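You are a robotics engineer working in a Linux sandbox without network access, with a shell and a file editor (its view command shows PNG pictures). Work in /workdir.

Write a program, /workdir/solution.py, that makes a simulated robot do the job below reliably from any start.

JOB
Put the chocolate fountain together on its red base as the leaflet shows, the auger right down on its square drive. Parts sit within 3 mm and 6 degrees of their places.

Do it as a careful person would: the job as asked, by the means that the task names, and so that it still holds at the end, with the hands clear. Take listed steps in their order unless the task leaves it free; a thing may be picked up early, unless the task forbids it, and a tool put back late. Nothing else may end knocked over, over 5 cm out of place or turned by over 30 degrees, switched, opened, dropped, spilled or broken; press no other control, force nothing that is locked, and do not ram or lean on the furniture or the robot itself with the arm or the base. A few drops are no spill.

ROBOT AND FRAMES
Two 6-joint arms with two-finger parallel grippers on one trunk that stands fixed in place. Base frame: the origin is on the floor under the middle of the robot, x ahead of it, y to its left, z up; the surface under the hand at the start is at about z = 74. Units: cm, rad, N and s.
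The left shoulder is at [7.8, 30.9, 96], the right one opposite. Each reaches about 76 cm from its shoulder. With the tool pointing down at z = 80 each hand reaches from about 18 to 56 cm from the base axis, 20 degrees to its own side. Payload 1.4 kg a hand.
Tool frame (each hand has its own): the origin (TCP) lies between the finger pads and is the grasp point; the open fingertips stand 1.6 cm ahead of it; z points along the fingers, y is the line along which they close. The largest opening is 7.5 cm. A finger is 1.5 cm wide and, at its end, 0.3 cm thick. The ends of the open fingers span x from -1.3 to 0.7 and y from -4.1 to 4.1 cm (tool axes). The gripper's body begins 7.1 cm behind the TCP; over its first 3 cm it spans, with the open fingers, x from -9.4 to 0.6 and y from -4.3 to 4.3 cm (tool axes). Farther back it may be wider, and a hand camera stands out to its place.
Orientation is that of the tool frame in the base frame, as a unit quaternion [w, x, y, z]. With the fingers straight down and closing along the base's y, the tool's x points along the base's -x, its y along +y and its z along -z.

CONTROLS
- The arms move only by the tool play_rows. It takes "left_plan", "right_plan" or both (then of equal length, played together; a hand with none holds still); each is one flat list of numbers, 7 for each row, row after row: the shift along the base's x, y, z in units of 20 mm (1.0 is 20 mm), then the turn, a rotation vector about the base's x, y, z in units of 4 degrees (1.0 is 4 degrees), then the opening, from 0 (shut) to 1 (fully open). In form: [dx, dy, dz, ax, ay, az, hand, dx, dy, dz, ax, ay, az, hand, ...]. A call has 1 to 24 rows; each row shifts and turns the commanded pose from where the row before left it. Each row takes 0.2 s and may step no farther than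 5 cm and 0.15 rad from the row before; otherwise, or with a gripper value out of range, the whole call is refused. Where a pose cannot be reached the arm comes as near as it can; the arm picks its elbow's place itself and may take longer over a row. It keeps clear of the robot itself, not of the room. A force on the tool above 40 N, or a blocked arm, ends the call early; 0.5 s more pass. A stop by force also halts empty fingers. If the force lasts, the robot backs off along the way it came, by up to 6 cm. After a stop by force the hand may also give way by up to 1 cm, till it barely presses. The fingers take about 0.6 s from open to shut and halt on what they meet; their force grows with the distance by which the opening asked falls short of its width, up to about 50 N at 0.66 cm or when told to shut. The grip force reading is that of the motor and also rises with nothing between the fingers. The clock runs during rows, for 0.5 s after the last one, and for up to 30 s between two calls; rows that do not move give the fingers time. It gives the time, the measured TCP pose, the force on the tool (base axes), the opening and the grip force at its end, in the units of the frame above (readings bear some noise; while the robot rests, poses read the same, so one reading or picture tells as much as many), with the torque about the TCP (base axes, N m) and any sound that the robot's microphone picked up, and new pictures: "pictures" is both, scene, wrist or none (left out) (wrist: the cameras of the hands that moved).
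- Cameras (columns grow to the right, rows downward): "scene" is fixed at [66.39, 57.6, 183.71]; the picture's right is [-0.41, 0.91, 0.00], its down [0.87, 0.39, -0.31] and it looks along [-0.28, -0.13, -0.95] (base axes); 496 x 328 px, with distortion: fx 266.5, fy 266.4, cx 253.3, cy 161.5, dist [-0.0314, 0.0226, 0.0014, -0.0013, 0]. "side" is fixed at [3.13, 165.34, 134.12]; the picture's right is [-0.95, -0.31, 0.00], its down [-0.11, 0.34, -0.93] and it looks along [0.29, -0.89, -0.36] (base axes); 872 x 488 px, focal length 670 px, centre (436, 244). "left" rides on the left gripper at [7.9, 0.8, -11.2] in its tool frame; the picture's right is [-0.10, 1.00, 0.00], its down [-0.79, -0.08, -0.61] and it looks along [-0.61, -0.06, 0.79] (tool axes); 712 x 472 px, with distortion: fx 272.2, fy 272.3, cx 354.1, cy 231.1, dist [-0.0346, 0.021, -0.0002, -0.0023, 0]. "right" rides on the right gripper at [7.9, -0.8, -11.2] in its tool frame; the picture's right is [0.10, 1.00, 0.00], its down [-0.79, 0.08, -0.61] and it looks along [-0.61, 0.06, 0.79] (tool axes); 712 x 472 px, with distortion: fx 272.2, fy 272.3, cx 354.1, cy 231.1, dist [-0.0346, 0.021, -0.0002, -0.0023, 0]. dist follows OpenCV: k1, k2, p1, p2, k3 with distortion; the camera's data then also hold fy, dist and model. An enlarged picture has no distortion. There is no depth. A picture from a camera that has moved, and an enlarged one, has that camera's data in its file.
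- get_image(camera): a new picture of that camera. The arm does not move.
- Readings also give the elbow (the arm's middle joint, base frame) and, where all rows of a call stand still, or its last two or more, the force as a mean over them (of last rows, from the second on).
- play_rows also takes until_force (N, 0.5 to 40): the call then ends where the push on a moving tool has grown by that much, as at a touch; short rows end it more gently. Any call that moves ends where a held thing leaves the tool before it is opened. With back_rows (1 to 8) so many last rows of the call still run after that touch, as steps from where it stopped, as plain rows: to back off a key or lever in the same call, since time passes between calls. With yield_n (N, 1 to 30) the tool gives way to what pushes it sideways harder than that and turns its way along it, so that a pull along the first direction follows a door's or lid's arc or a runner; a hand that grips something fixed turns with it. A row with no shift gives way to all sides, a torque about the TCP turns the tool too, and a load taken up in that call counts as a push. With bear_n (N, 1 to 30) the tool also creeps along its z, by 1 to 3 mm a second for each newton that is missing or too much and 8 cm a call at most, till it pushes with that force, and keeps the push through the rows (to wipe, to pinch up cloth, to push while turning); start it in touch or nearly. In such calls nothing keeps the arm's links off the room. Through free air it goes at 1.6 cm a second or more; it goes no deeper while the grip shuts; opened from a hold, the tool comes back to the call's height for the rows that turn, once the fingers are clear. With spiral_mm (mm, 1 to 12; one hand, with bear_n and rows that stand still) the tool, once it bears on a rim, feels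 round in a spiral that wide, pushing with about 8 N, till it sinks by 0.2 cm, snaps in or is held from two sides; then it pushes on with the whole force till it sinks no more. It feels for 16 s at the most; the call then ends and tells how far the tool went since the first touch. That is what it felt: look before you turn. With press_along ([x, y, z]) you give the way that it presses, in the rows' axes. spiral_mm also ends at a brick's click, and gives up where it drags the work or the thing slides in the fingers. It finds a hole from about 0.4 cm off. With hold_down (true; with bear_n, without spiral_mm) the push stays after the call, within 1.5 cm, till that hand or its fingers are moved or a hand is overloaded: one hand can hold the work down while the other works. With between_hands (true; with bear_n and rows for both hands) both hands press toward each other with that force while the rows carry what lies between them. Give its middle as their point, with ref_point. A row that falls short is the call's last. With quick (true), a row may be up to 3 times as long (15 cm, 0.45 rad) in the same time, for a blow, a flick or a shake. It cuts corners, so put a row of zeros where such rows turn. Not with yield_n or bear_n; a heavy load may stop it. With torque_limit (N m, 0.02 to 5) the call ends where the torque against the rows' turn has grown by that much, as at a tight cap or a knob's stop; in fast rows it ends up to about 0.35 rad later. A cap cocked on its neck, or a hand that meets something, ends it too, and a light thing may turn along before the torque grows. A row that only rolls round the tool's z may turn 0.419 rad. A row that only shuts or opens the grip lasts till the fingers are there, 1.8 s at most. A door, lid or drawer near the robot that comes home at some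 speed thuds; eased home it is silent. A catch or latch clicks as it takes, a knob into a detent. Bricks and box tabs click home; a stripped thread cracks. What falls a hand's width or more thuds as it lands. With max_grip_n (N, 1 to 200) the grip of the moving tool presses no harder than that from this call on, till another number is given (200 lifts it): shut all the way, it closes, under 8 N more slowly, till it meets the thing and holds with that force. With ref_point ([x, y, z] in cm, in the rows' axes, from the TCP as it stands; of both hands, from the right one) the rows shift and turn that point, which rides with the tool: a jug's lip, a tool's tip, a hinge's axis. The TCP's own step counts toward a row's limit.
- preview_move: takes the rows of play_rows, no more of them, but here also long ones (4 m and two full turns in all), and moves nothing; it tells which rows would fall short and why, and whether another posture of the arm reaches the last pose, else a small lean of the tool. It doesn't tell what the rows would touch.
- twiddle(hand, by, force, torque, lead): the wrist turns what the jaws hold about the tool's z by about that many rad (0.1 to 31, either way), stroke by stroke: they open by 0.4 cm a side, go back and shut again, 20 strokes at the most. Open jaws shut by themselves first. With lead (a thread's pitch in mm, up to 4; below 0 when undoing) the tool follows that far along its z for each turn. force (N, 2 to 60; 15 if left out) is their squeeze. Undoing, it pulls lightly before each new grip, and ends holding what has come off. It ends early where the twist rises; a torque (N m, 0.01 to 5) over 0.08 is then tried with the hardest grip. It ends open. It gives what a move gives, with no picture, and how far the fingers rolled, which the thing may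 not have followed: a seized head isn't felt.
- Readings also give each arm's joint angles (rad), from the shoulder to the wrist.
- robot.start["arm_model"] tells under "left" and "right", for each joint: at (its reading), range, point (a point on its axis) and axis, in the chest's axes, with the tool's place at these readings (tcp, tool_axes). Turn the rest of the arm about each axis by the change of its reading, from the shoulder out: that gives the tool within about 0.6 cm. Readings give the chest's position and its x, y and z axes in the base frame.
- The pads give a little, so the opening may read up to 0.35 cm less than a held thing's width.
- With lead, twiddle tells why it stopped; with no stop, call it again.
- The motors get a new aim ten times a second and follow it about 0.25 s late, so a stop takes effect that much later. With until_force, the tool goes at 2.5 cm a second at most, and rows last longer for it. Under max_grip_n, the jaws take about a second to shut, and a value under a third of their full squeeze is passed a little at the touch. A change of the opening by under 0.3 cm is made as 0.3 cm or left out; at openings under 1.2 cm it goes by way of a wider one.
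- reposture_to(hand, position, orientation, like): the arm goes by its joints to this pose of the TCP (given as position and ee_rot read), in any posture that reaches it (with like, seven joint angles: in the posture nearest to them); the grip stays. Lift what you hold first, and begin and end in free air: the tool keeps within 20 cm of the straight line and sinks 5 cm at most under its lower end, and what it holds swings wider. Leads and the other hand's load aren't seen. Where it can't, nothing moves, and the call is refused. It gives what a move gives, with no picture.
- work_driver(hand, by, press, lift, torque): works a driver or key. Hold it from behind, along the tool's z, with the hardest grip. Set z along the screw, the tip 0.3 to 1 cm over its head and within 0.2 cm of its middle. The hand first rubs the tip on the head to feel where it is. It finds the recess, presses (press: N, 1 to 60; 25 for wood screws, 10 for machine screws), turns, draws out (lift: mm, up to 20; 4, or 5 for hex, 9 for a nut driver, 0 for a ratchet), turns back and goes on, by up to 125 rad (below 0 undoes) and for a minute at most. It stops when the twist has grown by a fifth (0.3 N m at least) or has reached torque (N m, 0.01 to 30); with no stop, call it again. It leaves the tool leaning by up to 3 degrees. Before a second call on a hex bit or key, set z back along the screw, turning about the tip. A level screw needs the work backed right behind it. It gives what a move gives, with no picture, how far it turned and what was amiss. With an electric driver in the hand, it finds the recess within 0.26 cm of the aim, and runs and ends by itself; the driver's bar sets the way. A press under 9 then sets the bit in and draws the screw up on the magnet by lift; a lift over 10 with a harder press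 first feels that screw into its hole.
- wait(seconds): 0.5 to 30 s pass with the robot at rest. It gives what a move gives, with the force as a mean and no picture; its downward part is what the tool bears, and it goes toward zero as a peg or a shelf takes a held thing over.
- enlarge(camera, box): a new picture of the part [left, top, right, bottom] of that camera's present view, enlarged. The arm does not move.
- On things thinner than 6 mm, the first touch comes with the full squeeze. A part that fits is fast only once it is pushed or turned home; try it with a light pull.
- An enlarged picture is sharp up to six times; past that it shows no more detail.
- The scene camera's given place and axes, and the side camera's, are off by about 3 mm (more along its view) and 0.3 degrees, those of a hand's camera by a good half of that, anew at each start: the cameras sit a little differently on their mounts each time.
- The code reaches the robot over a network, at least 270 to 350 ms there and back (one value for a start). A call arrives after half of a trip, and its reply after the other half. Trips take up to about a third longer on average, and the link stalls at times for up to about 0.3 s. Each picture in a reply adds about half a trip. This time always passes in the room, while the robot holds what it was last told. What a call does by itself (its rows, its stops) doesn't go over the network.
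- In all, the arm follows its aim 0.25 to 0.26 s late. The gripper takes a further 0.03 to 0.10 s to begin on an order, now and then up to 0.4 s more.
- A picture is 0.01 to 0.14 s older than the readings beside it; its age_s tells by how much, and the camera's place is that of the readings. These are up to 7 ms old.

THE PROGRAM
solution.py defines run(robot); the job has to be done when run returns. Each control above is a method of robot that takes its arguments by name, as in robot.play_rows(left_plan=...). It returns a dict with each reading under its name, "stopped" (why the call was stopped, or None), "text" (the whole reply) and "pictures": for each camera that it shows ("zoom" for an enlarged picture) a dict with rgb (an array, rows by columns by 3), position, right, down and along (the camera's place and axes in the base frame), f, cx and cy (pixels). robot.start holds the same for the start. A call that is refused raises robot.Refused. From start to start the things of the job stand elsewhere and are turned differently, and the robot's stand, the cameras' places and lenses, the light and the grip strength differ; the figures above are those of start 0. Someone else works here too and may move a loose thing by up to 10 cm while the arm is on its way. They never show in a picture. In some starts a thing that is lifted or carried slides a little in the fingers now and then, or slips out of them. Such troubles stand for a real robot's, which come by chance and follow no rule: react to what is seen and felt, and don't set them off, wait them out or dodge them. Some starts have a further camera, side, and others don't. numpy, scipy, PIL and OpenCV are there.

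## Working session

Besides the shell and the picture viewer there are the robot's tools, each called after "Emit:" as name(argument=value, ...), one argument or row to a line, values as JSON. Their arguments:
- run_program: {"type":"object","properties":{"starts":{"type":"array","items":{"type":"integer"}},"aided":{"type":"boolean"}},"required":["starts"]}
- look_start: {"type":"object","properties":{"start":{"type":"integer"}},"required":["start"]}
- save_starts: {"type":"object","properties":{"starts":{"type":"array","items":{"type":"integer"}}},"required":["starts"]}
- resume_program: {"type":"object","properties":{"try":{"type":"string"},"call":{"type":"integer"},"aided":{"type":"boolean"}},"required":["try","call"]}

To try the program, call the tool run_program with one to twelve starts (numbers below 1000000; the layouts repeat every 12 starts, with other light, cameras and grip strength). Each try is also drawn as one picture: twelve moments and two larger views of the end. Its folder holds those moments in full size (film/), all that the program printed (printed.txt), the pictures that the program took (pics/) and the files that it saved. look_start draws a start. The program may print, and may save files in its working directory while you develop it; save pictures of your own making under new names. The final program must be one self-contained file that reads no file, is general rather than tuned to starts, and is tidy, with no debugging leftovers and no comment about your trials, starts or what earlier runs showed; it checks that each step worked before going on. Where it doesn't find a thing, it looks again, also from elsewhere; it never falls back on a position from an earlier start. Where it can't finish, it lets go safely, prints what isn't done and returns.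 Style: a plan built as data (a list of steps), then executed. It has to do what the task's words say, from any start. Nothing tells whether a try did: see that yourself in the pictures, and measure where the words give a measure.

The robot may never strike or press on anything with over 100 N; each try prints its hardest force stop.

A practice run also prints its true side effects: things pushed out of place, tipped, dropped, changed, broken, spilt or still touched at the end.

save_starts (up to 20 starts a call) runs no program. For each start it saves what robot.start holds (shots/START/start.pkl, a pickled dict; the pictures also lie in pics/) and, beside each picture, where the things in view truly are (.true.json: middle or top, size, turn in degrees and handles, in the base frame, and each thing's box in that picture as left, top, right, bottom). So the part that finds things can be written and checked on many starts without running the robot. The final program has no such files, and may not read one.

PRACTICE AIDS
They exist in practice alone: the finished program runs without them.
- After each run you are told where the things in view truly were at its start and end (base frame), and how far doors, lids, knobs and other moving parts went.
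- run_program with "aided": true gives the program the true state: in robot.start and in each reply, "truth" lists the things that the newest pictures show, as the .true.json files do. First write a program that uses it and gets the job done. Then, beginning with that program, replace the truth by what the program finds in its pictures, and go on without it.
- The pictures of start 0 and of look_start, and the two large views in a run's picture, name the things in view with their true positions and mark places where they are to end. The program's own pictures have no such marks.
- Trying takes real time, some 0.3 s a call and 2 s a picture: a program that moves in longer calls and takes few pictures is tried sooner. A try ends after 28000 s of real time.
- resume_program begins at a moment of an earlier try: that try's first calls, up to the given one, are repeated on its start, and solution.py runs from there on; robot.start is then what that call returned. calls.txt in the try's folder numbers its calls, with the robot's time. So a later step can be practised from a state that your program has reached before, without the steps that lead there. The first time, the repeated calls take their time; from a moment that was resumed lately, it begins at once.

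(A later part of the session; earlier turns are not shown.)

View /tmp/a.png

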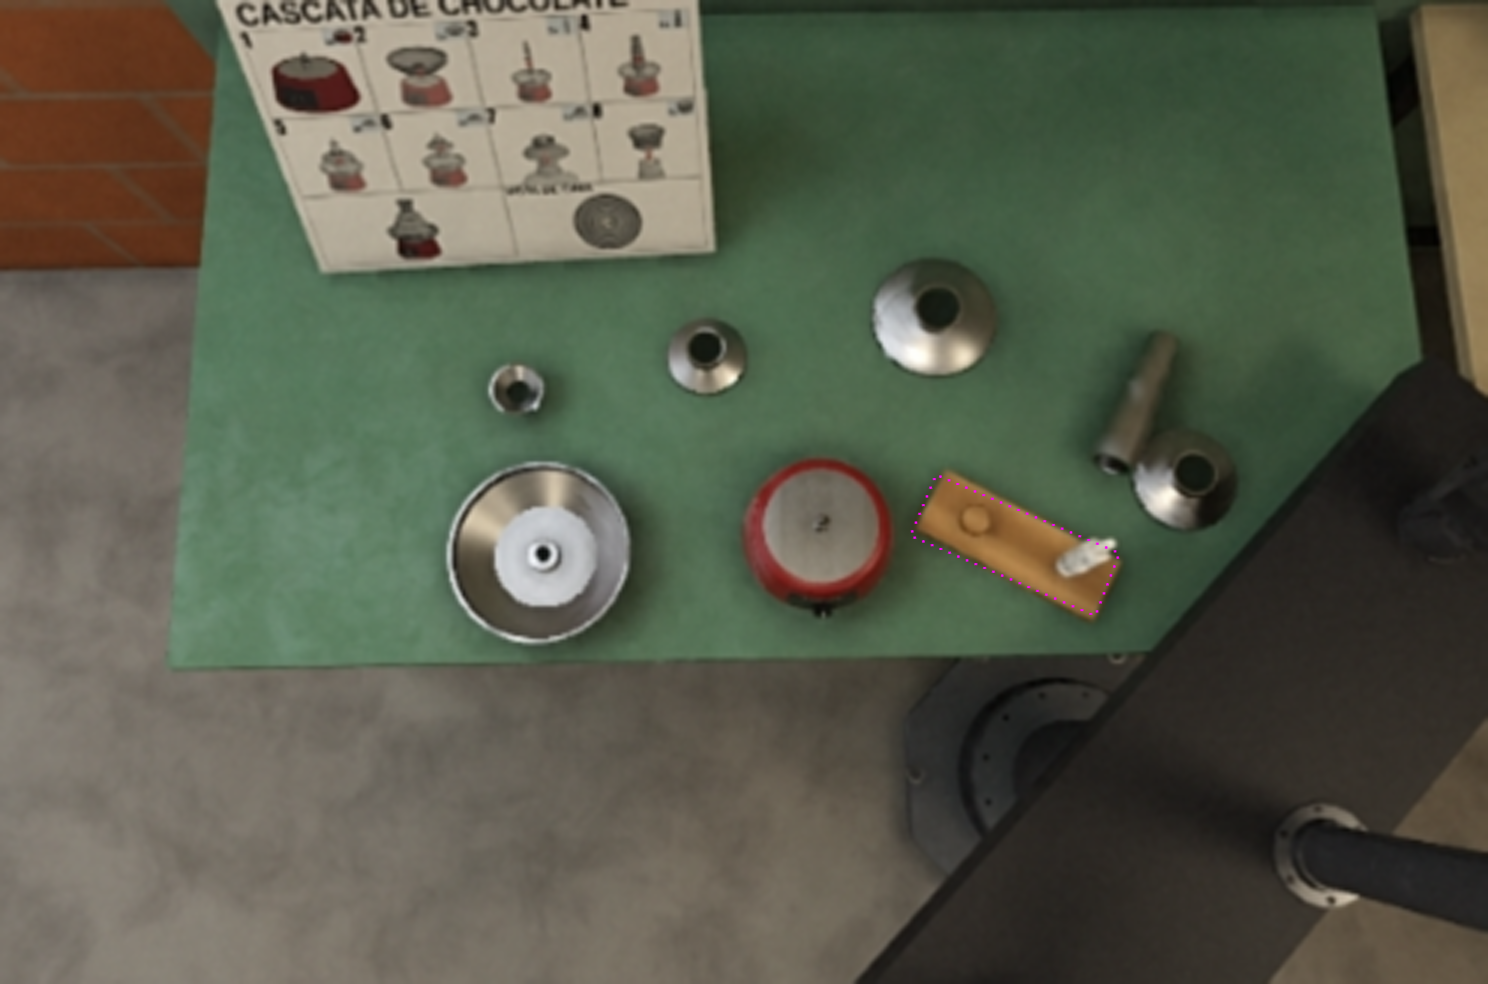

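Emit:
run_program(
  starts=[0,1,2,3,4,5,6,7,8,9,10,11],
  aided=true,
)

```text
start 0: the program ran to its end; ended at 582 s after 294 calls; force stops 0; side effects: none; picture: runs/016_start0/film.png
truly, at the start (base frame, cm): fountain base middle [38.1, 51.8, 79.1], turned -83.0 degrees; fountain bowl middle [35.5, 72.9, 76.1], turned -176.0 degrees; fountain auger middle [27.3, 23.1, 83.2], turned -87.0 degrees; fountain tower middle [22.8, 52.8, 81.7], turned -172.0 degrees; large fountain tier middle [40.7, 34.6, 75.6], turned -90.0 degrees; middle fountain tier middle [48.8, 14.4, 75.6], turned -132.0 degrees; small fountain tier middle [58.2, 49.8, 75.6], turned -110.0 degrees; fountain crown middle [52.2, 83.7, 75.3], turned -61.0 degrees; peg board middle [27.0, 28.1, 75.1], turned -87.0 degrees
truly, at the end (base frame, cm): fountain base middle [38.1, 51.8, 79.1], turned -83.0 degrees; fountain bowl middle [38.5, 51.8, 83.1], turned 160.0 degrees; fountain auger middle [38.5, 51.8, 91.0], turned 7.0 degrees; fountain tower middle [27.1, 64.4, 76.2], turned 164.0 degrees; large fountain tier middle [40.7, 34.6, 75.6], turned -90.0 degrees; middle fountain tier middle [48.8, 14.4, 75.6], turned -132.0 degrees; small fountain tier middle [58.2, 49.8, 75.6], turned -110.0 degrees; fountain crown middle [50.6, 77.2, 75.3], turned -65.0 degrees; press barrel middle [28.5, -66.0, 79.0], turned -90.0 degrees; press piston middle [28.5, -55.0, 75.5], turned -90.0 degrees; star die middle [39.5, -50.0, 77.1], turned -90.0 degrees; barrel seal middle [28.5, -44.0, 74.2], turned -90.0 degrees; parts block middle [39.5, -55.0, 75.5], turned -90.0 degrees
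(0.25)), ([-20.0, 2.0], np.float64(0.3))] 
park 225 t=406 left 135
park 226 t=435 right 135
  hunt 234 tower False 21.8s [([72.0, 59.0], np.float64(0.45)), ([62.0, -39.0], np.float64(0.37)), ([39.0, -52.0], np.float64(0.21)), ([90.0, 53.0], np.float64(0.39)), ([87.0, 51.0], np.float64(0.34)), ([45.0, -52.0], np.float64(0.35))] 
park 234 t=439 left 60
park 235 t=456 right 60
  hunt 243 tower False 23.5s [([72.0, 59.0], np.float64(0.46)), ([62.0, -41.0], np.float64(0.35)), ([39.0, -52.0], np.float64(0.24)), ([37.0, 35.0], np.float64(0.32)), ([-20.0, 2.0], np.float64(0.31)), ([86.0, 50.0], np.float64(0.32))] 
tower: cannot find: tower
find 243 t=460 ['tower']
  hunt 250 tower False 22.8s [([72.0, 59.0], np.float64(0.45)), ([62.0, -41.0], np.float64(0.36)), ([62.0, -38.0], np.float64(0.37)), ([86.0, 50.0], np.float64(0.31)), ([36.0, 36.0], np.float64(0.28)), ([-22.0, 3.0], np.float64(0.3))] 
park 250 t=460 left 135
park 251 t=489 right 135
  hunt 259 tower False 20.5s [([72.0, 59.0], np.float64(0.46)), ([62.0, -39.0], np.float64(0.38)), ([39.0, -52.0], np.float64(0.23)), ([90.0, 53.0], np.float64(0.37)), ([86.0, 50.0], np.float64(0.33)), ([-20.0, 2.0], np.float64(0.29))] 
park 259 t=493 left 60
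park 260 t=510 right 60
  hunt 268 tower False 21.8s [([72.0, 59.0], np.float64(0.49)), ([62.0, -41.0], np.float64(0.35)), ([39.0, -52.0], np.float64(0.22)), ([86.0, 50.0], np.float64(0.33)), ([37.0, 35.0], np.float64(0.3)), ([85.0, 64.0], np.float64(0.36))] 
tower: cannot find: tower
find 268 t=514 ['tower']
  hunt 275 tower False 21.4s [([72.0, 59.0], np.float64(0.49)), ([62.0, -41.0], np.float64(0.35)), ([39.0, -52.0], np.float64(0.22)), ([86.0, 50.0], np.float64(0.32)), ([36.0, 35.0], np.float64(0.27)), ([-7.0, 47.0], np.float64(0.36))] 
park 275 t=514 left 135
park 276 t=543 right 135
  hunt 284 tower False 19.5s [([72.0, 59.0], np.float64(0.42)), ([62.0, -39.0], np.float64(0.37)), ([39.0, -52.0], np.float64(0.23)), ([90.0, 52.0], np.float64(0.37)), ([86.0, 50.0], np.float64(0.3)), ([-22.0, 3.0], np.float64(0.28))] 
park 284 t=548 left 60
park 285 t=564 right 60
  hunt 293 tower False 20.6s [([72.0, 59.0], np.float64(0.44)), ([39.0, -51.0], np.float64(0.22)), ([62.0, -37.0], np.float64(0.38)), ([86.0, 50.0], np.float64(0.33)), ([37.0, 35.0], np.float64(0.3)), ([-20.0, 2.0], np.float64(0.31))] 
tower: cannot find: tower
Not fitted: tower, large, middle, small, crown (too many setbacks)
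real 970s calls 294 cpu 196 {'play_rows': 356, 'get_image': 111, 'enlarge': 296}

start 1: the program ran to its end; ended at 468 s after 267 calls; force stops 0; side effects: none; picture: runs/016_start1/film.png
truly, at the start (base frame, cm): fountain base middle [39.4, 45.4, 79.1], turned -92.0 degrees; fountain bowl middle [30.4, 72.4, 76.1], turned -60.0 degrees; fountain auger middle [29.4, 15.2, 83.2], turned -85.0 degrees; fountain tower middle [26.4, 44.2, 81.7], turned -3.0 degrees; large fountain tier middle [47.8, 27.0, 75.6], turned -76.0 degrees; middle fountain tier middle [43.0, 4.1, 75.6], turned 27.0 degrees; small fountain tier middle [52.1, 60.4, 75.6], turned -82.0 degrees; fountain crown middle [54.1, 41.2, 75.3], turned 168.0 degrees; peg board middle [28.9, 20.1, 75.1], turned -85.0 degrees
truly, at the end (base frame, cm): fountain base middle [39.4, 45.4, 79.1], turned -92.0 degrees; fountain bowl middle [39.9, 45.3, 83.1], turned -95.0 degrees; fountain auger middle [39.9, 45.4, 91.0], turned -3.0 degrees; fountain tower middle [39.9, 45.4, 89.1], turned -48.0 degrees; large fountain tier middle [40.0, 45.4, 86.9], turned -31.0 degrees; middle fountain tier middle [40.0, 45.4, 90.1], turned 86.0 degrees; small fountain tier middle [40.0, 45.4, 93.1], turned -62.0 degrees; fountain crown middle [40.0, 45.3, 97.1], turned 93.0 degrees; press barrel middle [28.5, -71.0, 79.0], turned -90.0 degrees; press piston middle [28.5, -60.0, 75.5], turned -90.0 degrees

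        carry 244 z2.47 miss [-3, -1, -5]
  look 245 l w5.19 [53.4, 41.0, 78.9] corr [0.0, -0.01, -0.07] 0.07deg crown:0.71/278 base:0.81/78 middle:0.85/78 bowl:0.00/0 small:0.90/49 large:0.00/0
      held crown off seat [14.1, -4.2, -19.68] moved [-0.09, 0.07, 0.11] 0.5deg err[-0.79, 0.37, -0.02] tilt 0.2/1 | err[-0.86, 0.33, 0.03]
seat 245 t=430 left crown
  look 247 l w5.19 [29.5, 41.0, 106.0] corr [-0.13, -0.05, 0.08] 0.24deg crown:0.79/277 small:0.89/192 bowl:0.80/110 middle:0.89/108 tower:0.66/63 large:0.88/40
      held crown off seat [-9.22, -4.33, 7.43] moved [-0.0, 0.01, -0.01] 0.2deg err[-0.71, 0.42, -0.01] tilt 0.8/1 | err[-0.84, 0.33, 0.03]
thread 248 t=440 left crown  25.2 0.4
  look 249 l w5.19 [38.6, 45.5, 103.2] corr [0.01, 0.01, 0.03] 0.02deg crown:0.73/279 small:0.91/182 tower:0.72/92 auger:0.81/43
      held crown off seat [-0.12, 0.07, 4.66] moved [0.0, 0.0, 0.01] 0.2deg err[-0.77, 0.35, 0.02] tilt 0.4/1 | err[-0.83, 0.33, 0.04]
        carry 250 z25.91 miss [0, -1, 2]
        carry 251 z24.61 miss [1, -1, -1] *
thread 251 t=445 left crown  22.8 0.1
        carry 252 z24.41 miss [0, 0, 0]
  look 253 l w5.19 [38.8, 45.4, 101.2] corr [0.01, -0.01, -0.05] 0.02deg crown:0.75/279 small:0.88/244 tower:0.71/100 bowl:0.91/38
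      held crown off seat [0.0, -0.03, 2.68] moved [-0.01, 0.0, -0.0] 0.1deg err[-0.75, 0.35, 0.04] tilt 0.4/0 | err[-0.83, 0.33, 0.04]
        carry 254 z23.91 miss [0, 0, 0]
        carry 255 z23.51 miss [1, 0, -1]
        carry 256 z23.16 miss [1, 0, -1]
        carry 257 z22.21 miss [1, -1, 1] *
  look 258 l w5.19 [38.8, 45.4, 99.2] corr [0.01, 0.03, -0.0] 0.02deg crown:0.74/280 small:0.86/327 bowl:0.87/72 middle:0.83/64
      held crown off seat [0.04, -0.03, 0.63] moved [-0.02, -0.01, 0.01] 0.2deg err[-0.72, 0.34, -0.01] tilt 0.1/0 | err[-0.83, 0.32, 0.03]
home 258 t=452 left crown 
        carry 259 z21.91 miss [1, 0, 2] *
        carry 260 z21.51 miss [1, 1, 2] *
  look 261 l w5.19 [38.9, 45.4, 98.6] corr [0.02, -0.02, 0.03] 0.02deg crown:0.73/263 small:0.86/330 bowl:0.88/84 middle:0.84/77 auger:0.00/0
      held crown off seat [0.1, 0.03, 0.01] moved [0.0, 0.0, 0.0] 0.2deg err[-0.77, 0.41, -0.03] tilt 0.2/0 | err[-0.84, 0.33, 0.03]
inspect 264 t=462 left crown
  look 265 l w7.49 [37.9, 44.9, 104.7] corr [-0.02, -0.01, 0.03] 0.03deg crown:0.77/260 small:0.89/142 auger:0.81/32
   inspect 0.77 263 [0.03 0.01 0.  ] 0.2
park 265 t=462 left
real 821s calls 267 cpu 41 {'play_rows': 594, 'get_image': 163, 'enlarge': 18}

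start 2: the program ran to its end; ended at 187 s after 105 calls; force stops 0; side effects: none; picture: runs/016_start2/film.png
truly, at the start (base frame, cm): fountain base middle [48.0, 9.7, 79.1], turned -132.0 degrees; fountain bowl middle [64.5, 26.2, 76.1], turned 38.0 degrees; fountain auger middle [22.9, -8.3, 83.2], turned -146.0 degrees; fountain tower middle [29.9, -6.7, 82.7], turned -142.0 degrees; large fountain tier middle [55.5, -18.7, 75.6], turned 54.0 degrees; middle fountain tier middle [36.3, -24.3, 75.6], turned -126.0 degrees; small fountain tier middle [64.1, -6.4, 75.6], turned -42.0 degrees; fountain crown middle [76.1, 10.3, 75.3], turned 43.0 degrees; peg board middle [27.0, -5.4, 75.1], turned -146.0 degrees
truly, at the end (base frame, cm): fountain base middle [48.0, 9.7, 79.1], turned -132.0 degrees; fountain bowl middle [48.3, 9.5, 83.1], turned 17.0 degrees; fountain auger middle [48.3, 9.5, 91.0], turned -131.0 degrees; fountain tower middle [29.9, -6.6, 82.7], turned -143.0 degrees; large fountain tier middle [55.5, -18.7, 75.6], turned 54.0 degrees; middle fountain tier middle [36.3, -24.3, 75.6], turned -126.0 degrees; small fountain tier middle [64.1, -6.4, 75.6], turned -42.0 degrees; fountain crown middle [70.9, 14.5, 75.3], turned 42.0 degrees; leaflet middle [-1.5, -93.2, 87.3], turned -135.0 degrees
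y 85 z3.35 miss [-1, 3, -1]
  look 86 l w0.87 [22.8, -7.9, 92.5] corr [0.03, -0.02, 0.05] 0.06deg auger:0.68/264 large:0.56/177 middle:0.59/158 small:0.80/115 board:0.81/105 bowl:0.77/84
      held auger off seat [-25.6, -17.61, -5.25] moved [-0.01, -0.21, 0.29] 0.5deg err[0.28, -0.37, 0.07] tilt 0.7/0 yaw -1 | 
seat 86 t=150 left auger
  look 88 l w0.87 [40.5, 16.5, 102.8] corr [-0.04, -0.04, 0.07] 0.12deg auger:0.68/265 bowl:0.73/527 crown:0.71/93 board:0.87/65
      held auger off seat [-7.6, 6.67, 5.09] moved [-0.01, -0.02, -0.01] 0.6deg err[0.31, -0.21, 0.01] tilt 0.5/1 yaw -0 | 
thread 89 t=159 left auger  10.0 0.12
  look 90 l w0.87 [48.2, 9.9, 100.2] corr [0.02, 0.03, -0.02] 0.07deg auger:0.69/266 bowl:0.80/395 large:0.84/179 middle:0.84/144 crown:0.73/111 small:0.54/70
      held auger off seat [-0.23, 0.13, 2.48] moved [-0.02, 0.0, -0.01] 0.3deg err[0.24, -0.17, -0.01] tilt 0.8/0 yaw -1 | 
        carry 91 z11.12 miss [0, 0, -1]
        carry 92 z10.72 miss [-1, 0, 1]
        carry 93 z10.37 miss [0, -1, 2]
        carry 94 z9.42 miss [0, 1, 0] *
  look 95 l w0.87 [48.2, 9.9, 98.4] corr [-0.04, -0.04, 0.02] 0.05deg auger:0.68/267 bowl:0.81/468 large:0.81/182 middle:0.84/148 crown:0.77/112 small:0.54/58
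      held auger off seat [-0.01, 0.04, 0.63] moved [0.0, -0.01, -0.01] 0.1deg err[0.26, -0.12, 0.04] tilt 0.1/0 yaw -1 | 
home 95 t=165 left auger 
        carry 96 z9.02 miss [-1, 1, 0] *
        carry 97 z8.62 miss [0, 0, 2] *
  look 98 l w0.87 [48.2, 9.9, 97.7] corr [-0.0, 0.0, 0.01] 0.02deg auger:0.67/266 bowl:0.81/498 large:0.82/182 middle:0.84/147 crown:0.79/113 small:0.61/56
      held auger off seat [-0.02, 0.03, -0.0] moved [0.02, -0.02, -0.0] 0.5deg err[0.23, -0.23, 0.02] tilt 0.1/0 yaw -1 | 
inspect 101 t=174 left auger
  look 102 l w3.28 [47.7, 10.3, 103.6] corr [0.01, -0.01, 0.04] 0.05deg bowl:0.82/272 large:0.84/179 auger:0.70/169 crown:0.76/104 small:0.77/77
   inspect 0.73 166 [ 0.   -0.01 -0.13] 0.8
tower: no hand can take the tower to its place
tower: no hand can take the tower to its place
tower: no hand can take the tower to its place
tower: no hand can take the tower to its place
tower: no hand can take the tower to its place
tower: no hand can take the tower to its place
tower: no hand can take the tower to its place
tower: no hand can take the tower to its place
Not fitted: tower, large, middle, small, crown (too many setbacks)
park 102 t=174 left
real 333s calls 105 cpu 28 {'play_rows': 211, 'get_image': 67, 'enlarge': 26}

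start 3: the program ran to its end; ended at 716 s after 450 calls; force stops 0; side effects: none; picture: runs/016_start3/film.png
truly, at the start (base frame, cm): fountain base middle [51.5, 6.5, 79.1], turned -137.0 degrees; fountain bowl middle [66.6, 25.4, 76.1], turned -53.0 degrees; fountain auger middle [25.8, -5.8, 83.2], turned -138.0 degrees; fountain tower middle [43.3, 17.0, 81.7], turned -29.0 degrees; large fountain tier middle [41.3, -15.1, 75.6], turned -130.0 degrees; middle fountain tier middle [34.6, -35.8, 75.6], turned -20.0 degrees; small fountain tier middle [66.3, -7.0, 75.6], turned 131.0 degrees; fountain crown middle [72.9, 3.8, 75.3], turned 77.0 degrees; peg board middle [29.5, -2.5, 75.1], turned -138.0 degrees
truly, at the end (base frame, cm): fountain base middle [51.5, 6.5, 79.1], turned -137.0 degrees; fountain bowl middle [51.8, 6.2, 83.1], turned -73.0 degrees; fountain auger middle [51.8, 6.2, 91.0], turned -47.0 degrees; fountain tower middle [51.8, 6.2, 89.1], turned -35.0 degrees; large fountain tier middle [51.9, 6.2, 86.9], turned -110.0 degrees; middle fountain tier middle [51.9, 6.2, 90.1], turned -10.0 degrees; small fountain tier middle [51.8, 6.2, 93.1], turned 170.0 degrees; fountain crown middle [51.8, 6.2, 97.1], turned 96.0 degrees; leaflet middle [-1.5, -93.2, 87.3], turned -135.0 degrees; parts block middle [-21.6, -70.4, 75.5], turned -135.0 degrees
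5, 79.6] corr [0.0, 0.01, -0.04] 0.08deg crown:0.78/293 middle:0.86/101 base:0.92/68 bowl:0.57/62 large:0.87/56 small:0.88/41
      held crown off seat [2.01, -19.28, -19.13] moved [-0.15, -0.11, -0.12] 0.4deg err[-0.46, 0.53, 0.02] tilt 0.3/0 | err[-0.56, 0.62, -0.01]
seat 425 t=672 right crown
  look 427 r w5.21 [43.4, -0.0, 106.1] corr [0.0, -0.07, 0.03] 0.16deg crown:0.77/289 small:0.92/194 bowl:0.90/99 middle:0.83/84 tower:0.73/62 large:0.83/31
      held crown off seat [-7.86, -6.78, 7.46] moved [-0.05, -0.05, 0.03] 0.3deg err[-0.52, 0.53, 0.01] tilt 0.7/0 | err[-0.56, 0.63, -0.01]
thread 428 t=680 right crown  25.2 0.4
        carry 429 z26.80 miss [-1, 0, 2]
  look 430 r w5.21 [51.2, 6.8, 104.0] corr [-0.02, -0.01, 0.01] 0.03deg crown:0.78/289 small:0.90/136 tower:0.89/90 auger:0.79/43
      held crown off seat [-0.09, -0.0, 5.34] moved [0.01, 0.01, -0.0] 0.1deg err[-0.53, 0.62, 0.09] tilt 0.2/0 | err[-0.54, 0.63, -0.01]
        carry 431 z25.90 miss [-3, -2, -6]
        carry 432 z24.60 miss [-2, -1, -2] *
thread 432 t=686 right crown  22.8 0.1
        carry 433 z24.40 miss [-1, 0, -1]
  look 434 r w5.21 [51.1, 6.8, 101.3] corr [0.02, 0.0, -0.02] 0.03deg crown:0.77/289 small:0.86/225 tower:0.79/100 bowl:0.97/27
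      held crown off seat [-0.11, 0.01, 2.61] moved [0.01, 0.01, -0.0] 0.1deg err[-0.54, 0.54, 0.06] tilt 0.4/1 | err[-0.55, 0.63, -0.01]
        carry 435 z23.90 miss [3, 1, 6]
        carry 436 z23.50 miss [-1, -1, -4]
        carry 437 z23.15 miss [0, 0, -1]
        carry 438 z22.20 miss [-1, 0, -1] *
  look 439 r w5.21 [51.2, 6.8, 99.1] corr [0.02, 0.01, -0.01] 0.01deg crown:0.76/274 small:0.87/330 bowl:0.91/60 middle:0.81/55
      held crown off seat [-0.1, -0.01, 0.39] moved [-0.01, -0.01, 0.01] 0.1deg err[-0.54, 0.62, 0.04] tilt 0.1/1 | err[-0.56, 0.63, -0.01]
home 439 t=693 right crown 
        carry 440 z21.90 miss [-1, 0, -1] *
        carry 441 z21.50 miss [1, 1, 2] *
  look 442 r w5.21 [51.3, 6.9, 98.7] corr [-0.01, -0.02, 0.05] 0.05deg crown:0.75/273 small:0.84/337 bowl:0.92/56 middle:0.83/59 auger:0.71/28
      held crown off seat [0.04, 0.08, -0.01] moved [-0.01, -0.0, -0.01] 0.6deg err[-0.59, 0.62, -0.06] tilt 0.2/1 | err[-0.55, 0.54, -0.01]
inspect 445 t=702 right crown
  look 446 r w7.49 [50.6, 6.2, 105.4] corr [0.03, 0.03, 0.01] 0.03deg crown:0.89/266 small:0.92/82 auger:0.84/34
   inspect 0.88 267 [-0.02 -0.01  0.02] 0.1
park 446 t=702 right
real 1262s calls 450 cpu 60 {'play_rows': 955, 'get_image': 225, 'enlarge': 18}

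start 4: the program ran to its end; ended at 496 s after 288 calls; force stops 0; side effects: none; picture: runs/016_start4/film.png
truly, at the start (base frame, cm): fountain base middle [37.8, 45.4, 79.1], turned -86.0 degrees; fountain bowl middle [32.5, 70.1, 76.1], turned -86.0 degrees; fountain auger middle [29.2, 16.7, 83.2], turned -90.0 degrees; fountain tower middle [30.1, 22.1, 82.7], turned -106.0 degrees; large fountain tier middle [42.0, 28.0, 75.6], turned -91.0 degrees; middle fountain tier middle [56.9, 10.4, 75.6], turned 120.0 degrees; small fountain tier middle [57.9, 55.4, 75.6], turned -106.0 degrees; fountain crown middle [58.5, 71.1, 75.3], turned 85.0 degrees; peg board middle [29.2, 21.7, 75.1], turned -90.0 degrees
truly, at the end (base frame, cm): fountain base middle [37.8, 45.4, 79.1], turned -86.0 degrees; fountain bowl middle [38.2, 45.5, 83.1], turned -120.0 degrees; fountain auger middle [38.2, 45.4, 91.0], turned 0.0 degrees; fountain tower middle [38.3, 45.5, 89.1], turned -31.0 degrees; large fountain tier middle [38.3, 45.5, 86.9], turned -136.0 degrees; middle fountain tier middle [38.3, 45.5, 90.1], turned 165.0 degrees; small fountain tier middle [38.3, 45.5, 93.1], turned -66.0 degrees; fountain crown middle [38.3, 45.5, 97.1], turned 70.0 degrees; press barrel middle [28.5, -71.0, 79.0], turned -90.0 degrees; press piston middle [28.5, -60.0, 75.5], turned -90.0 degrees; barrel seal middle [28.5, -49.0, 74.2], turned -90.0 degrees
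74/63 large:0.80/40
      held crown off seat [-9.23, -4.45, 7.41] moved [0.02, 0.01, -0.01] 0.4deg err[-0.26, 0.2, 0.06] tilt 0.3/0 | err[-0.28, 0.16, 0.02]
thread 262 t=459 left crown  25.2 0.4
        carry 263 z26.80 miss [1, 0, 0]
  look 264 l w5.1 [37.6, 45.6, 103.8] corr [0.0, -0.01, 0.0] 0.06deg crown:0.80/272 small:0.94/152 tower:0.69/91 auger:0.88/44
      held crown off seat [0.12, 0.03, 5.13] moved [0.01, 0.01, -0.0] 0.1deg err[-0.3, 0.19, 0.08] tilt 0.3/0 | err[-0.27, 0.16, 0.03]
        carry 265 z25.90 miss [-1, 0, 0]
        carry 266 z24.60 miss [0, 1, -1] *
thread 266 t=465 left crown  22.8 0.1
        carry 267 z24.40 miss [-1, 1, -1]
  look 268 l w5.1 [37.5, 45.6, 101.3] corr [-0.0, 0.02, -0.02] 0.01deg crown:0.79/273 small:0.89/235 tower:0.71/98 bowl:0.90/35
      held crown off seat [-0.09, 0.09, 2.62] moved [-0.01, -0.01, 0.01] 0.2deg err[-0.3, 0.15, 0.08] tilt 0.5/0 | err[-0.27, 0.15, 0.03]
        carry 269 z23.90 miss [0, -1, 1]
        carry 270 z23.50 miss [0, 1, -2]
        carry 271 z23.15 miss [0, 2, -1]
        carry 272 z24.70 miss [0, -1, 1]
        carry 273 z24.40 miss [1, 0, 2]
  look 274 l w5.1 [37.6, 45.5, 101.6] corr [-0.0, -0.02, 0.0] 0.03deg crown:0.79/272 small:0.90/221 tower:0.69/99 bowl:0.92/26
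      held crown off seat [0.1, -0.04, 2.89] moved [-0.01, -0.0, 0.0] 0.0deg err[-0.22, 0.22, 0.04] tilt 0.2/0 | err[-0.27, 0.16, 0.03]
        carry 275 z23.90 miss [-1, 0, 0]
        carry 276 z23.50 miss [0, -1, -3]
        carry 277 z23.15 miss [-1, 0, -1]
        carry 278 z22.20 miss [1, 0, 0] *
  look 279 l w5.1 [37.6, 45.6, 99.2] corr [-0.0, 0.04, -0.0] 0.04deg crown:0.78/260 small:0.89/326 bowl:0.89/68 middle:0.84/60
      held crown off seat [0.06, 0.03, 0.51] moved [-0.01, -0.0, 0.0] 0.0deg err[-0.25, 0.19, 0.06] tilt 0.2/0 | err[-0.26, 0.15, 0.02]
home 279 t=480 left crown 
        carry 280 z21.90 miss [1, 0, 2] *
        carry 281 z21.50 miss [0, 0, 2] *
  look 282 l w5.1 [37.5, 45.6, 98.7] corr [0.01, -0.02, 0.02] 0.03deg crown:0.76/256 small:0.88/329 bowl:0.88/74 middle:0.84/71 auger:0.00/0
      held crown off seat [-0.0, -0.02, 0.02] moved [-0.02, -0.0, 0.0] 0.1deg err[-0.33, 0.14, -0.03] tilt 0.3/0 | err[-0.26, 0.16, 0.02]
inspect 285 t=489 left crown
  look 286 l w7.5 [36.8, 45.0, 105.0] corr [0.04, -0.1, 0.0] 0.06deg crown:0.83/263 small:0.88/115 auger:0.76/32
   inspect 0.83 264 [-0.02 -0.01  0.02] 0.3
park 286 t=489 left
real 881s calls 288 cpu 41 {'play_rows': 655, 'get_image': 163, 'enlarge': 19}

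start 5: the program ran to its end; ended at 532 s after 305 calls; force stops 0; side effects: none; picture: runs/016_start5/film.png
truly, at the start (base frame, cm): fountain base middle [51.1, 6.6, 79.1], turned -137.0 degrees; fountain bowl middle [64.0, 25.0, 76.1], turned -135.0 degrees; fountain auger middle [25.0, -8.8, 83.2], turned -144.0 degrees; fountain tower middle [37.3, 11.7, 81.7], turned -160.0 degrees; large fountain tier middle [49.6, -18.9, 75.6], turned -144.0 degrees; middle fountain tier middle [30.4, -26.8, 75.6], turned -23.0 degrees; small fountain tier middle [71.6, 8.7, 75.6], turned 52.0 degrees; fountain crown middle [59.9, -4.0, 75.3], turned -38.0 degrees; peg board middle [29.0, -5.9, 75.1], turned -144.0 degrees
truly, at the end (base frame, cm): fountain base middle [51.1, 6.6, 79.1], turned -137.0 degrees; fountain bowl middle [51.4, 6.2, 83.1], turned -165.0 degrees; fountain auger middle [51.4, 6.2, 91.0], turned -138.0 degrees; fountain tower middle [51.5, 6.2, 89.1], turned -160.0 degrees; large fountain tier middle [51.5, 6.2, 86.9], turned -124.0 degrees; middle fountain tier middle [51.5, 6.2, 90.1], turned 7.0 degrees; small fountain tier middle [51.5, 6.2, 93.1], turned 62.0 degrees; fountain crown middle [51.5, 6.2, 97.1], turned -21.0 degrees; star die middle [-18.0, -66.8, 77.1], turned -135.0 degrees; parts block middle [-21.6, -70.4, 75.5], turned -135.0 degrees; leaflet middle [-1.5, -93.2, 87.3], turned -135.0 degrees
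0 z2.55 miss [1, -1, -2]
  look 281 r w5.25 [55.9, -10.2, 79.4] corr [-0.0, 0.04, 0.03] 0.06deg crown:0.70/276 base:0.83/72 middle:0.79/66 large:0.88/45 bowl:0.00/0
      held crown off seat [5.44, -15.8, -19.18] moved [0.2, -0.15, 0.13] 0.8deg err[-0.1, -0.42, -0.01] tilt 1.1/1 | err[-0.26, -0.44, 0.02]
seat 281 t=487 right crown
  look 283 r w5.25 [42.2, -0.4, 105.8] corr [0.0, -0.06, 0.03] 0.09deg crown:0.73/274 small:0.84/191 bowl:0.76/121 middle:0.81/118 tower:0.63/63 large:0.69/48
      held crown off seat [-8.36, -6.01, 7.25] moved [-0.03, -0.03, 0.02] 0.6deg err[-0.17, -0.53, 0.02] tilt 0.7/0 | err[-0.25, -0.45, 0.02]
thread 284 t=496 right crown  25.2 0.4
  look 285 r w5.25 [50.7, 5.4, 103.3] corr [0.08, -0.1, -0.0] 0.05deg crown:0.75/275 small:0.81/180 tower:0.72/90 auger:0.82/42
      held crown off seat [0.08, -0.31, 4.71] moved [-0.04, -0.03, 0.01] 0.4deg err[-0.28, -0.5, 0.08] tilt 0.7/1 | err[-0.24, -0.47, 0.02]
        carry 286 z25.92 miss [1, -2, -4]
        carry 287 z24.62 miss [0, -1, -1] *
thread 287 t=500 right crown  22.8 0.1
        carry 288 z24.42 miss [0, -1, -2]
  look 289 r w5.25 [50.6, 5.6, 100.9] corr [0.01, 0.03, -0.07] 0.03deg crown:0.73/275 small:0.83/254 tower:0.65/97 bowl:0.80/51 middle:0.83/29
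      held crown off seat [-0.01, -0.05, 2.38] moved [0.0, 0.0, 0.0] 0.1deg err[-0.27, -0.53, 0.06] tilt 0.6/1 | err[-0.24, -0.47, 0.02]
        carry 290 z23.92 miss [0, 0, -1]
        carry 291 z23.52 miss [0, 0, 0]
        carry 292 z23.17 miss [0, 0, 0]
        carry 293 z22.22 miss [0, 0, -1] *
  look 294 r w5.25 [50.6, 5.6, 99.0] corr [0.02, -0.0, 0.03] 0.01deg crown:0.69/260 small:0.81/327 bowl:0.81/80 middle:0.74/69
      held crown off seat [-0.04, -0.05, 0.47] moved [-0.02, -0.02, 0.0] 0.1deg err[-0.31, -0.53, 0.04] tilt 0.2/1 | err[-0.24, -0.47, 0.02]
home 294 t=507 right crown 
        carry 295 z21.92 miss [0, -1, 0] *
        carry 296 z21.52 miss [1, 0, 3] *
  look 297 r w5.22 [50.7, 5.7, 98.6] corr [-0.03, -0.01, -0.04] 0.02deg crown:0.70/259 small:0.80/331 bowl:0.81/86 middle:0.75/77 auger:0.00/0
      held crown off seat [0.03, -0.03, 0.05] moved [0.01, 0.0, 0.0] 0.1deg err[-0.25, -0.51, 0.02] tilt 0.4/0 | err[-0.23, -0.46, 0.02]
inspect 300 t=518 right crown
  look 301 r w7.5 [49.9, 5.2, 104.6] corr [0.02, 0.01, 0.08] 0.03deg crown:0.76/262 small:0.84/143 auger:0.86/32
   inspect 0.76 262 [-0.   -0.01  0.01] 0.1
park 301 t=518 right
real 989s calls 305 cpu 47 {'play_rows': 738, 'get_image': 182, 'enlarge': 16}

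start 6: the program ran to its end; ended at 544 s after 311 calls; force stops 0; side effects: none; picture: runs/016_start6/film.png
truly, at the start (base frame, cm): fountain base middle [51.9, 10.7, 79.1], turned 39.0 degrees; fountain bowl middle [67.6, 28.7, 76.1], turned -38.0 degrees; fountain auger middle [27.9, -6.1, 83.2], turned -137.0 degrees; fountain tower middle [35.1, 4.7, 82.7], turned 51.0 degrees; large fountain tier middle [46.0, -13.8, 75.6], turned 53.0 degrees; middle fountain tier middle [32.3, -24.1, 75.6], turned -140.0 degrees; small fountain tier middle [66.8, -5.7, 75.6], turned -74.0 degrees; fountain crown middle [77.7, 12.2, 75.3], turned 136.0 degrees; peg board middle [31.6, -2.6, 75.1], turned -137.0 degrees
truly, at the end (base frame, cm): fountain base middle [51.9, 10.7, 79.1], turned 39.0 degrees; fountain bowl middle [51.7, 11.0, 83.1], turned -58.0 degrees; fountain auger middle [51.7, 11.0, 91.0], turned -142.0 degrees; fountain tower middle [51.8, 11.0, 89.1], turned 75.0 degrees; large fountain tier middle [51.8, 11.0, 86.9], turned 83.0 degrees; middle fountain tier middle [51.8, 11.0, 90.1], turned -99.0 degrees; small fountain tier middle [51.7, 11.0, 93.1], turned -54.0 degrees; fountain crown middle [79.4, 11.4, 75.3], turned 127.0 degrees; barrel seal middle [-21.6, -54.8, 74.2], turned -135.0 degrees; leaflet middle [-1.5, -93.2, 87.3], turned -135.0 degrees; parts block middle [-21.6, -70.4, 75.5], turned -135.0 degrees
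.45 miss [0, -1, -2]
        carry 286 z23.00 miss [1, 0, -1]
        carry 287 z22.70 miss [-1, 2, 1]
  look 288 r w3.97 [51.3, 10.3, 100.5] corr [0.01, -0.06, -0.11] 0.10deg small:0.78/355 middle:0.88/180 crown:0.77/93 tower:0.89/69
      held small off seat [-0.05, 0.14, 5.21] moved [0.0, 0.02, -0.01] 0.1deg err[0.27, -0.19, 0.01] tilt 0.2/0 | err[0.28, -0.27, 0.0]
        carry 289 z22.20 miss [-1, -2, -4]
        carry 290 z21.80 miss [-1, -1, 1]
        carry 291 z21.45 miss [0, 2, 5]
        carry 292 z23.00 miss [-1, 0, -5]
  look 293 r w3.97 [51.3, 10.2, 100.4] corr [0.04, 0.05, 0.13] 0.11deg small:0.78/355 middle:0.90/181 crown:0.76/94 tower:0.88/69 bowl:0.92/22
      held small off seat [-0.03, 0.03, 5.18] moved [-0.0, -0.01, 0.01] 0.1deg err[0.28, -0.2, -0.12] tilt 0.0/0 | err[0.27, -0.28, 0.0]
        carry 294 z22.20 miss [1, 2, 2]
        carry 295 z21.80 miss [-1, 0, -1]
        carry 296 z21.45 miss [0, -1, -1]
        carry 297 z20.50 miss [1, 0, 0] *
  look 298 r w3.97 [51.3, 10.2, 98.3] corr [-0.01, -0.01, 0.02] 0.02deg small:0.78/340 middle:0.85/253 crown:0.73/103 bowl:0.90/65 tower:0.76/39 auger:0.00/0
      held small off seat [0.04, 0.03, 3.04] moved [-0.0, 0.0, -0.0] 0.1deg err[0.35, -0.2, -0.05] tilt 0.1/0 | err[0.28, -0.28, 0.0]
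home 298 t=515 right small 
        carry 299 z19.60 miss [0, 1, 2] *
        carry 300 z18.65 miss [0, 1, 1] *
        carry 301 z17.70 miss [1, 0, -2] *
        carry 302 z17.30 miss [1, 1, 2] *
  look 303 r w3.97 [51.3, 10.2, 95.2] corr [-0.03, -0.0, -0.09] 0.08deg small:0.74/300 middle:0.85/249 bowl:0.83/157 crown:0.70/99 large:0.85/62 tower:0.94/50 auger:0.71/35
      held small off seat [0.0, 0.02, -0.02] moved [-0.04, -0.05, 0.03] 0.1deg err[0.21, -0.2, -0.02] tilt 0.1/0 | err[0.27, -0.28, -0.01]
inspect 306 t=529 right small
  look 307 r w6.28 [50.5, 9.6, 101.7] corr [0.05, -0.1, 0.05] 0.10deg small:0.86/225 tower:0.77/95 crown:0.80/85 auger:0.85/40
   inspect 0.87 230 [-0.02 -0.01  0.01] 0.1
crown: no hand can take the crown to its place
crown: no hand can take the crown to its place
crown: no hand can take the crown to its place
crown: no hand can take the crown to its place
crown: no hand can take the crown to its place
crown: no hand can take the crown to its place
crown: no hand can take the crown to its place
crown: no hand can take the crown to its place
Not fitted: crown (too many setbacks)
park 307 t=529 right
real 921s calls 311 cpu 44 {'play_rows': 694, 'get_image': 157, 'enlarge': 22}

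start 7: the program ran to its end; ended at 267 s after 145 calls; force stops 0; side effects: none; picture: runs/016_start7/film.png
truly, at the start (base frame, cm): fountain base middle [50.8, 9.1, 79.1], turned -153.0 degrees; fountain bowl middle [65.5, 29.1, 76.1], turned 169.0 degrees; fountain auger middle [25.7, -5.8, 83.2], turned -132.0 degrees; fountain tower middle [36.5, -10.5, 81.7], turned -136.0 degrees; large fountain tier middle [46.0, -18.9, 75.6], turned -39.0 degrees; middle fountain tier middle [31.0, -32.0, 75.6], turned -162.0 degrees; small fountain tier middle [69.0, -0.3, 75.6], turned -9.0 degrees; fountain crown middle [79.7, 19.5, 75.3], turned 136.0 degrees; peg board middle [29.1, -2.1, 75.1], turned -132.0 degrees
truly, at the end (base frame, cm): fountain base middle [50.8, 9.1, 79.1], turned -153.0 degrees; fountain bowl middle [51.0, 8.6, 83.1], turned 144.0 degrees; fountain auger middle [51.0, 8.7, 91.0], turned -63.0 degrees; fountain tower middle [36.5, -10.5, 81.7], turned -136.0 degrees; large fountain tier middle [46.0, -18.9, 75.6], turned -39.0 degrees; middle fountain tier middle [31.0, -32.0, 75.6], turned -162.0 degrees; small fountain tier middle [69.0, -0.3, 75.6], turned -9.0 degrees; fountain crown middle [81.1, 19.0, 75.3], turned 136.0 degrees; star die middle [-18.0, -66.8, 77.1], turned -135.0 degrees; leaflet middle [-1.5, -93.2, 87.3], turned -135.0 degrees; barrel seal middle [-21.6, -54.8, 74.2], turned -135.0 degrees; parts block middle [-21.6, -70.4, 75.5], turned -135.0 degrees
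 corr [-0.01, 0.04, -0.04] 0.12deg auger:0.55/263 bowl:0.74/327 crown:0.46/91 large:0.74/79 small:0.46/78
      held auger off seat [0.16, 0.02, 2.97] moved [0.02, -0.01, -0.04] 0.2deg err[0.2, -0.24, -0.04] tilt 0.2/0 yaw -2 | 
        carry 120 z11.10 miss [-2, 3, -4]
        carry 121 z10.70 miss [-1, -1, -2]
        carry 122 z10.35 miss [0, 1, -1]
        carry 123 z9.40 miss [-1, 0, 2] *
  look 124 l w0.85 [50.6, 8.4, 99.0] corr [-0.0, -0.03, 0.03] 0.03deg auger:0.55/265 bowl:0.74/417 large:0.77/96 crown:0.51/93 small:0.43/68
      held auger off seat [-0.11, -0.11, 0.87] moved [-0.01, -0.03, -0.01] 0.5deg err[0.21, -0.26, -0.04] tilt 0.4/0 yaw -1 | 
home 124 t=211 left auger 
        carry 125 z9.00 miss [-1, 1, 1] *
        carry 126 z8.60 miss [0, 0, 2] *
  look 127 l w0.85 [50.6, 8.5, 98.2] corr [-0.02, -0.02, -0.02] 0.05deg auger:0.55/265 bowl:0.71/455 large:0.77/96 crown:0.50/95 small:0.49/63
      held auger off seat [0.06, -0.0, -0.04] moved [0.08, -0.02, -0.03] 0.4deg err[0.2, -0.28, -0.04] tilt 0.2/0 yaw -1 | 
inspect 130 t=220 left auger
  look 131 l w3.25 [49.8, 8.8, 104.4] corr [-0.01, -0.0, -0.02] 0.05deg bowl:0.76/251 auger:0.64/146 small:0.49/81 large:0.71/57
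   inspect 0.66 145 [-0.01  0.    0.05] 0.4
slide 131 t=220 crown left t60 c7.6 touch(-0.8, 0, 3.04) [72.76, 19.13, 74.0]
take 131 t=220 crown left t60 c7.6 touch(-0.8, 0, 3.04)
  look 134 l w7.5 [75.6, 19.7, 84.1] corr [0.01, 0.01, 0.01] 0.06deg crown:0.38/239
chase 134 t=228 crown  True
  hunt 134 crown True 0.4s [([81.0, 19.0], np.float64(0.63)), ([82.0, 8.0], np.float64(0.32)), ([86.0, 10.0], np.float64(0.29))] err[0.02, -0.2, 0.07] tilt 0.1/0
tower: the crown has been moved
take 134 t=228 tower left t51 c0.9 touch(-0.2, 0, 0.5)
tower: the left arm finds no free way
take 135 t=231 tower left t51 c0.9 touch(-0.2, 0, 0.5)
tower: the left arm finds no free way
take 136 t=234 tower left t51 c0.9 touch(-0.2, 0, 0.5)
tower: the left arm finds no free way
take 137 t=238 tower left t51 c0.9 touch(-0.2, 0, 0.5)
tower: the left arm finds no free way
take 138 t=241 tower left t51 c0.9 touch(-0.2, 0, 0.5)
tower: the left arm finds no free way
take 139 t=244 tower left t51 c0.9 touch(-0.2, 0, 0.5)
tower: the left arm finds no free way
take 140 t=248 tower left t51 c0.9 touch(-0.2, 0, 0.5)
tower: the left arm finds no free way
Not fitted: tower, large, middle, small, crown (too many setbacks)
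park 141 t=251 left
real 448s calls 145 cpu 34 {'play_rows': 309, 'get_image': 85, 'enlarge': 17}

start 8: the program ran to its end; ended at 703 s after 384 calls; force stops 0; side effects: none; picture: runs/016_start8/film.png
truly, at the start (base frame, cm): fountain base middle [46.9, 8.8, 79.1], turned -134.0 degrees; fountain bowl middle [65.7, 29.3, 76.1], turned 164.0 degrees; fountain auger middle [27.2, -6.2, 83.2], turned -164.0 degrees; fountain tower middle [33.1, -24.3, 76.2], turned 177.0 degrees; large fountain tier middle [54.5, -17.1, 75.6], turned 119.0 degrees; middle fountain tier middle [24.2, -22.1, 75.6], turned 136.0 degrees; small fountain tier middle [68.8, 2.8, 75.6], turned -6.0 degrees; fountain crown middle [79.8, 19.3, 75.3], turned -39.0 degrees; peg board middle [32.0, -4.9, 75.1], turned -164.0 degrees
truly, at the end (base frame, cm): fountain base middle [50.0, 3.6, 79.1], turned -133.0 degrees; fountain bowl middle [50.3, 3.3, 83.1], turned 134.0 degrees; fountain auger middle [50.3, 3.3, 91.0], turned -134.0 degrees; fountain tower middle [50.4, 3.4, 89.1], turned 23.0 degrees; large fountain tier middle [50.4, 3.4, 86.9], turned 142.0 degrees; middle fountain tier middle [50.4, 3.3, 90.1], turned -177.0 degrees; small fountain tier middle [50.4, 3.4, 93.1], turned -31.0 degrees; fountain crown middle [79.8, 19.3, 75.3], turned -39.0 degrees; star die middle [-18.0, -66.8, 77.1], turned -135.0 degrees; leaflet middle [-1.5, -93.2, 87.3], turned -135.0 degrees; parts block middle [-21.6, -70.4, 75.5], turned -135.0 degrees
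 -5.54, 11.2] moved [-0.03, -0.03, -0.01] 0.2deg err[-0.28, 0.52, 0.01] tilt 0.3/0 | err[-0.23, 0.5, 0.02]
thread 361 t=662 right small  25.2 0.4
  look 362 r w3.98 [49.0, 3.1, 103.8] corr [-0.01, -0.04, 0.08] 0.02deg small:0.78/244 tower:0.80/120 auger:0.71/32
      held small off seat [-0.19, -0.03, 8.65] moved [0.03, 0.01, 0.01] 0.2deg err[-0.25, 0.43, -0.04] tilt 1.0/1 | err[-0.23, 0.51, 0.02]
        carry 363 z25.91 miss [0, 0, -3]
        carry 364 z24.61 miss [1, 0, 1] *
thread 364 t=666 right small  21.1 0.1
        carry 365 z23.72 miss [-1, 0, 0]
        carry 366 z22.71 miss [0, 0, -2]
  look 367 r w3.98 [49.1, 3.2, 100.0] corr [0.01, 0.02, -0.04] 0.06deg small:0.76/247 middle:0.85/178 tower:0.87/81
      held small off seat [-0.01, -0.01, 4.95] moved [-0.03, -0.02, -0.0] 0.2deg err[-0.29, 0.46, 0.05] tilt 0.6/1 | err[-0.23, 0.5, 0.02]
        carry 368 z22.21 miss [1, 0, 2]
        carry 369 z21.81 miss [-1, -1, -2]
        carry 370 z21.46 miss [0, 0, 0]
        carry 371 z20.51 miss [0, -1, -2] *
  look 372 r w3.98 [49.1, 3.1, 97.9] corr [-0.0, 0.02, 0.01] 0.02deg small:0.75/246 middle:0.85/244 tower:0.74/61 bowl:0.00/0 auger:0.00/0
      held small off seat [-0.03, -0.05, 2.85] moved [0.0, 0.0, 0.0] 0.0deg err[-0.21, 0.51, -0.04] tilt 0.3/0 | err[-0.24, 0.49, 0.02]
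home 372 t=676 right small 
        carry 373 z19.48 miss [0, 0, -2] *
        carry 374 z18.59 miss [-1, -1, -1] *
        carry 375 z17.71 miss [0, -1, -1] *
        carry 376 z17.31 miss [1, 1, 2] *
  look 377 r w3.98 [49.2, 3.2, 95.1] corr [-0.04, -0.04, -0.0] 0.11deg small:0.74/247 middle:0.84/280 bowl:0.89/129 large:0.91/55 tower:0.95/49 auger:0.66/32
      held small off seat [0.09, 0.06, 0.03] moved [0.01, 0.01, 0.01] 0.2deg err[-0.3, 0.43, -0.06] tilt 0.8/0 | err[-0.35, 0.42, 0.02]
inspect 380 t=690 right small
  look 381 r w6.27 [48.4, 2.6, 101.5] corr [0.06, -0.0, 0.0] 0.02deg small:0.78/214 tower:0.73/102 auger:0.88/41
   inspect 0.78 216 [-0.02 -0.02  0.02] 0.4
crown: no hand can take the crown to its place
crown: no hand can take the crown to its place
crown: no hand can take the crown to its place
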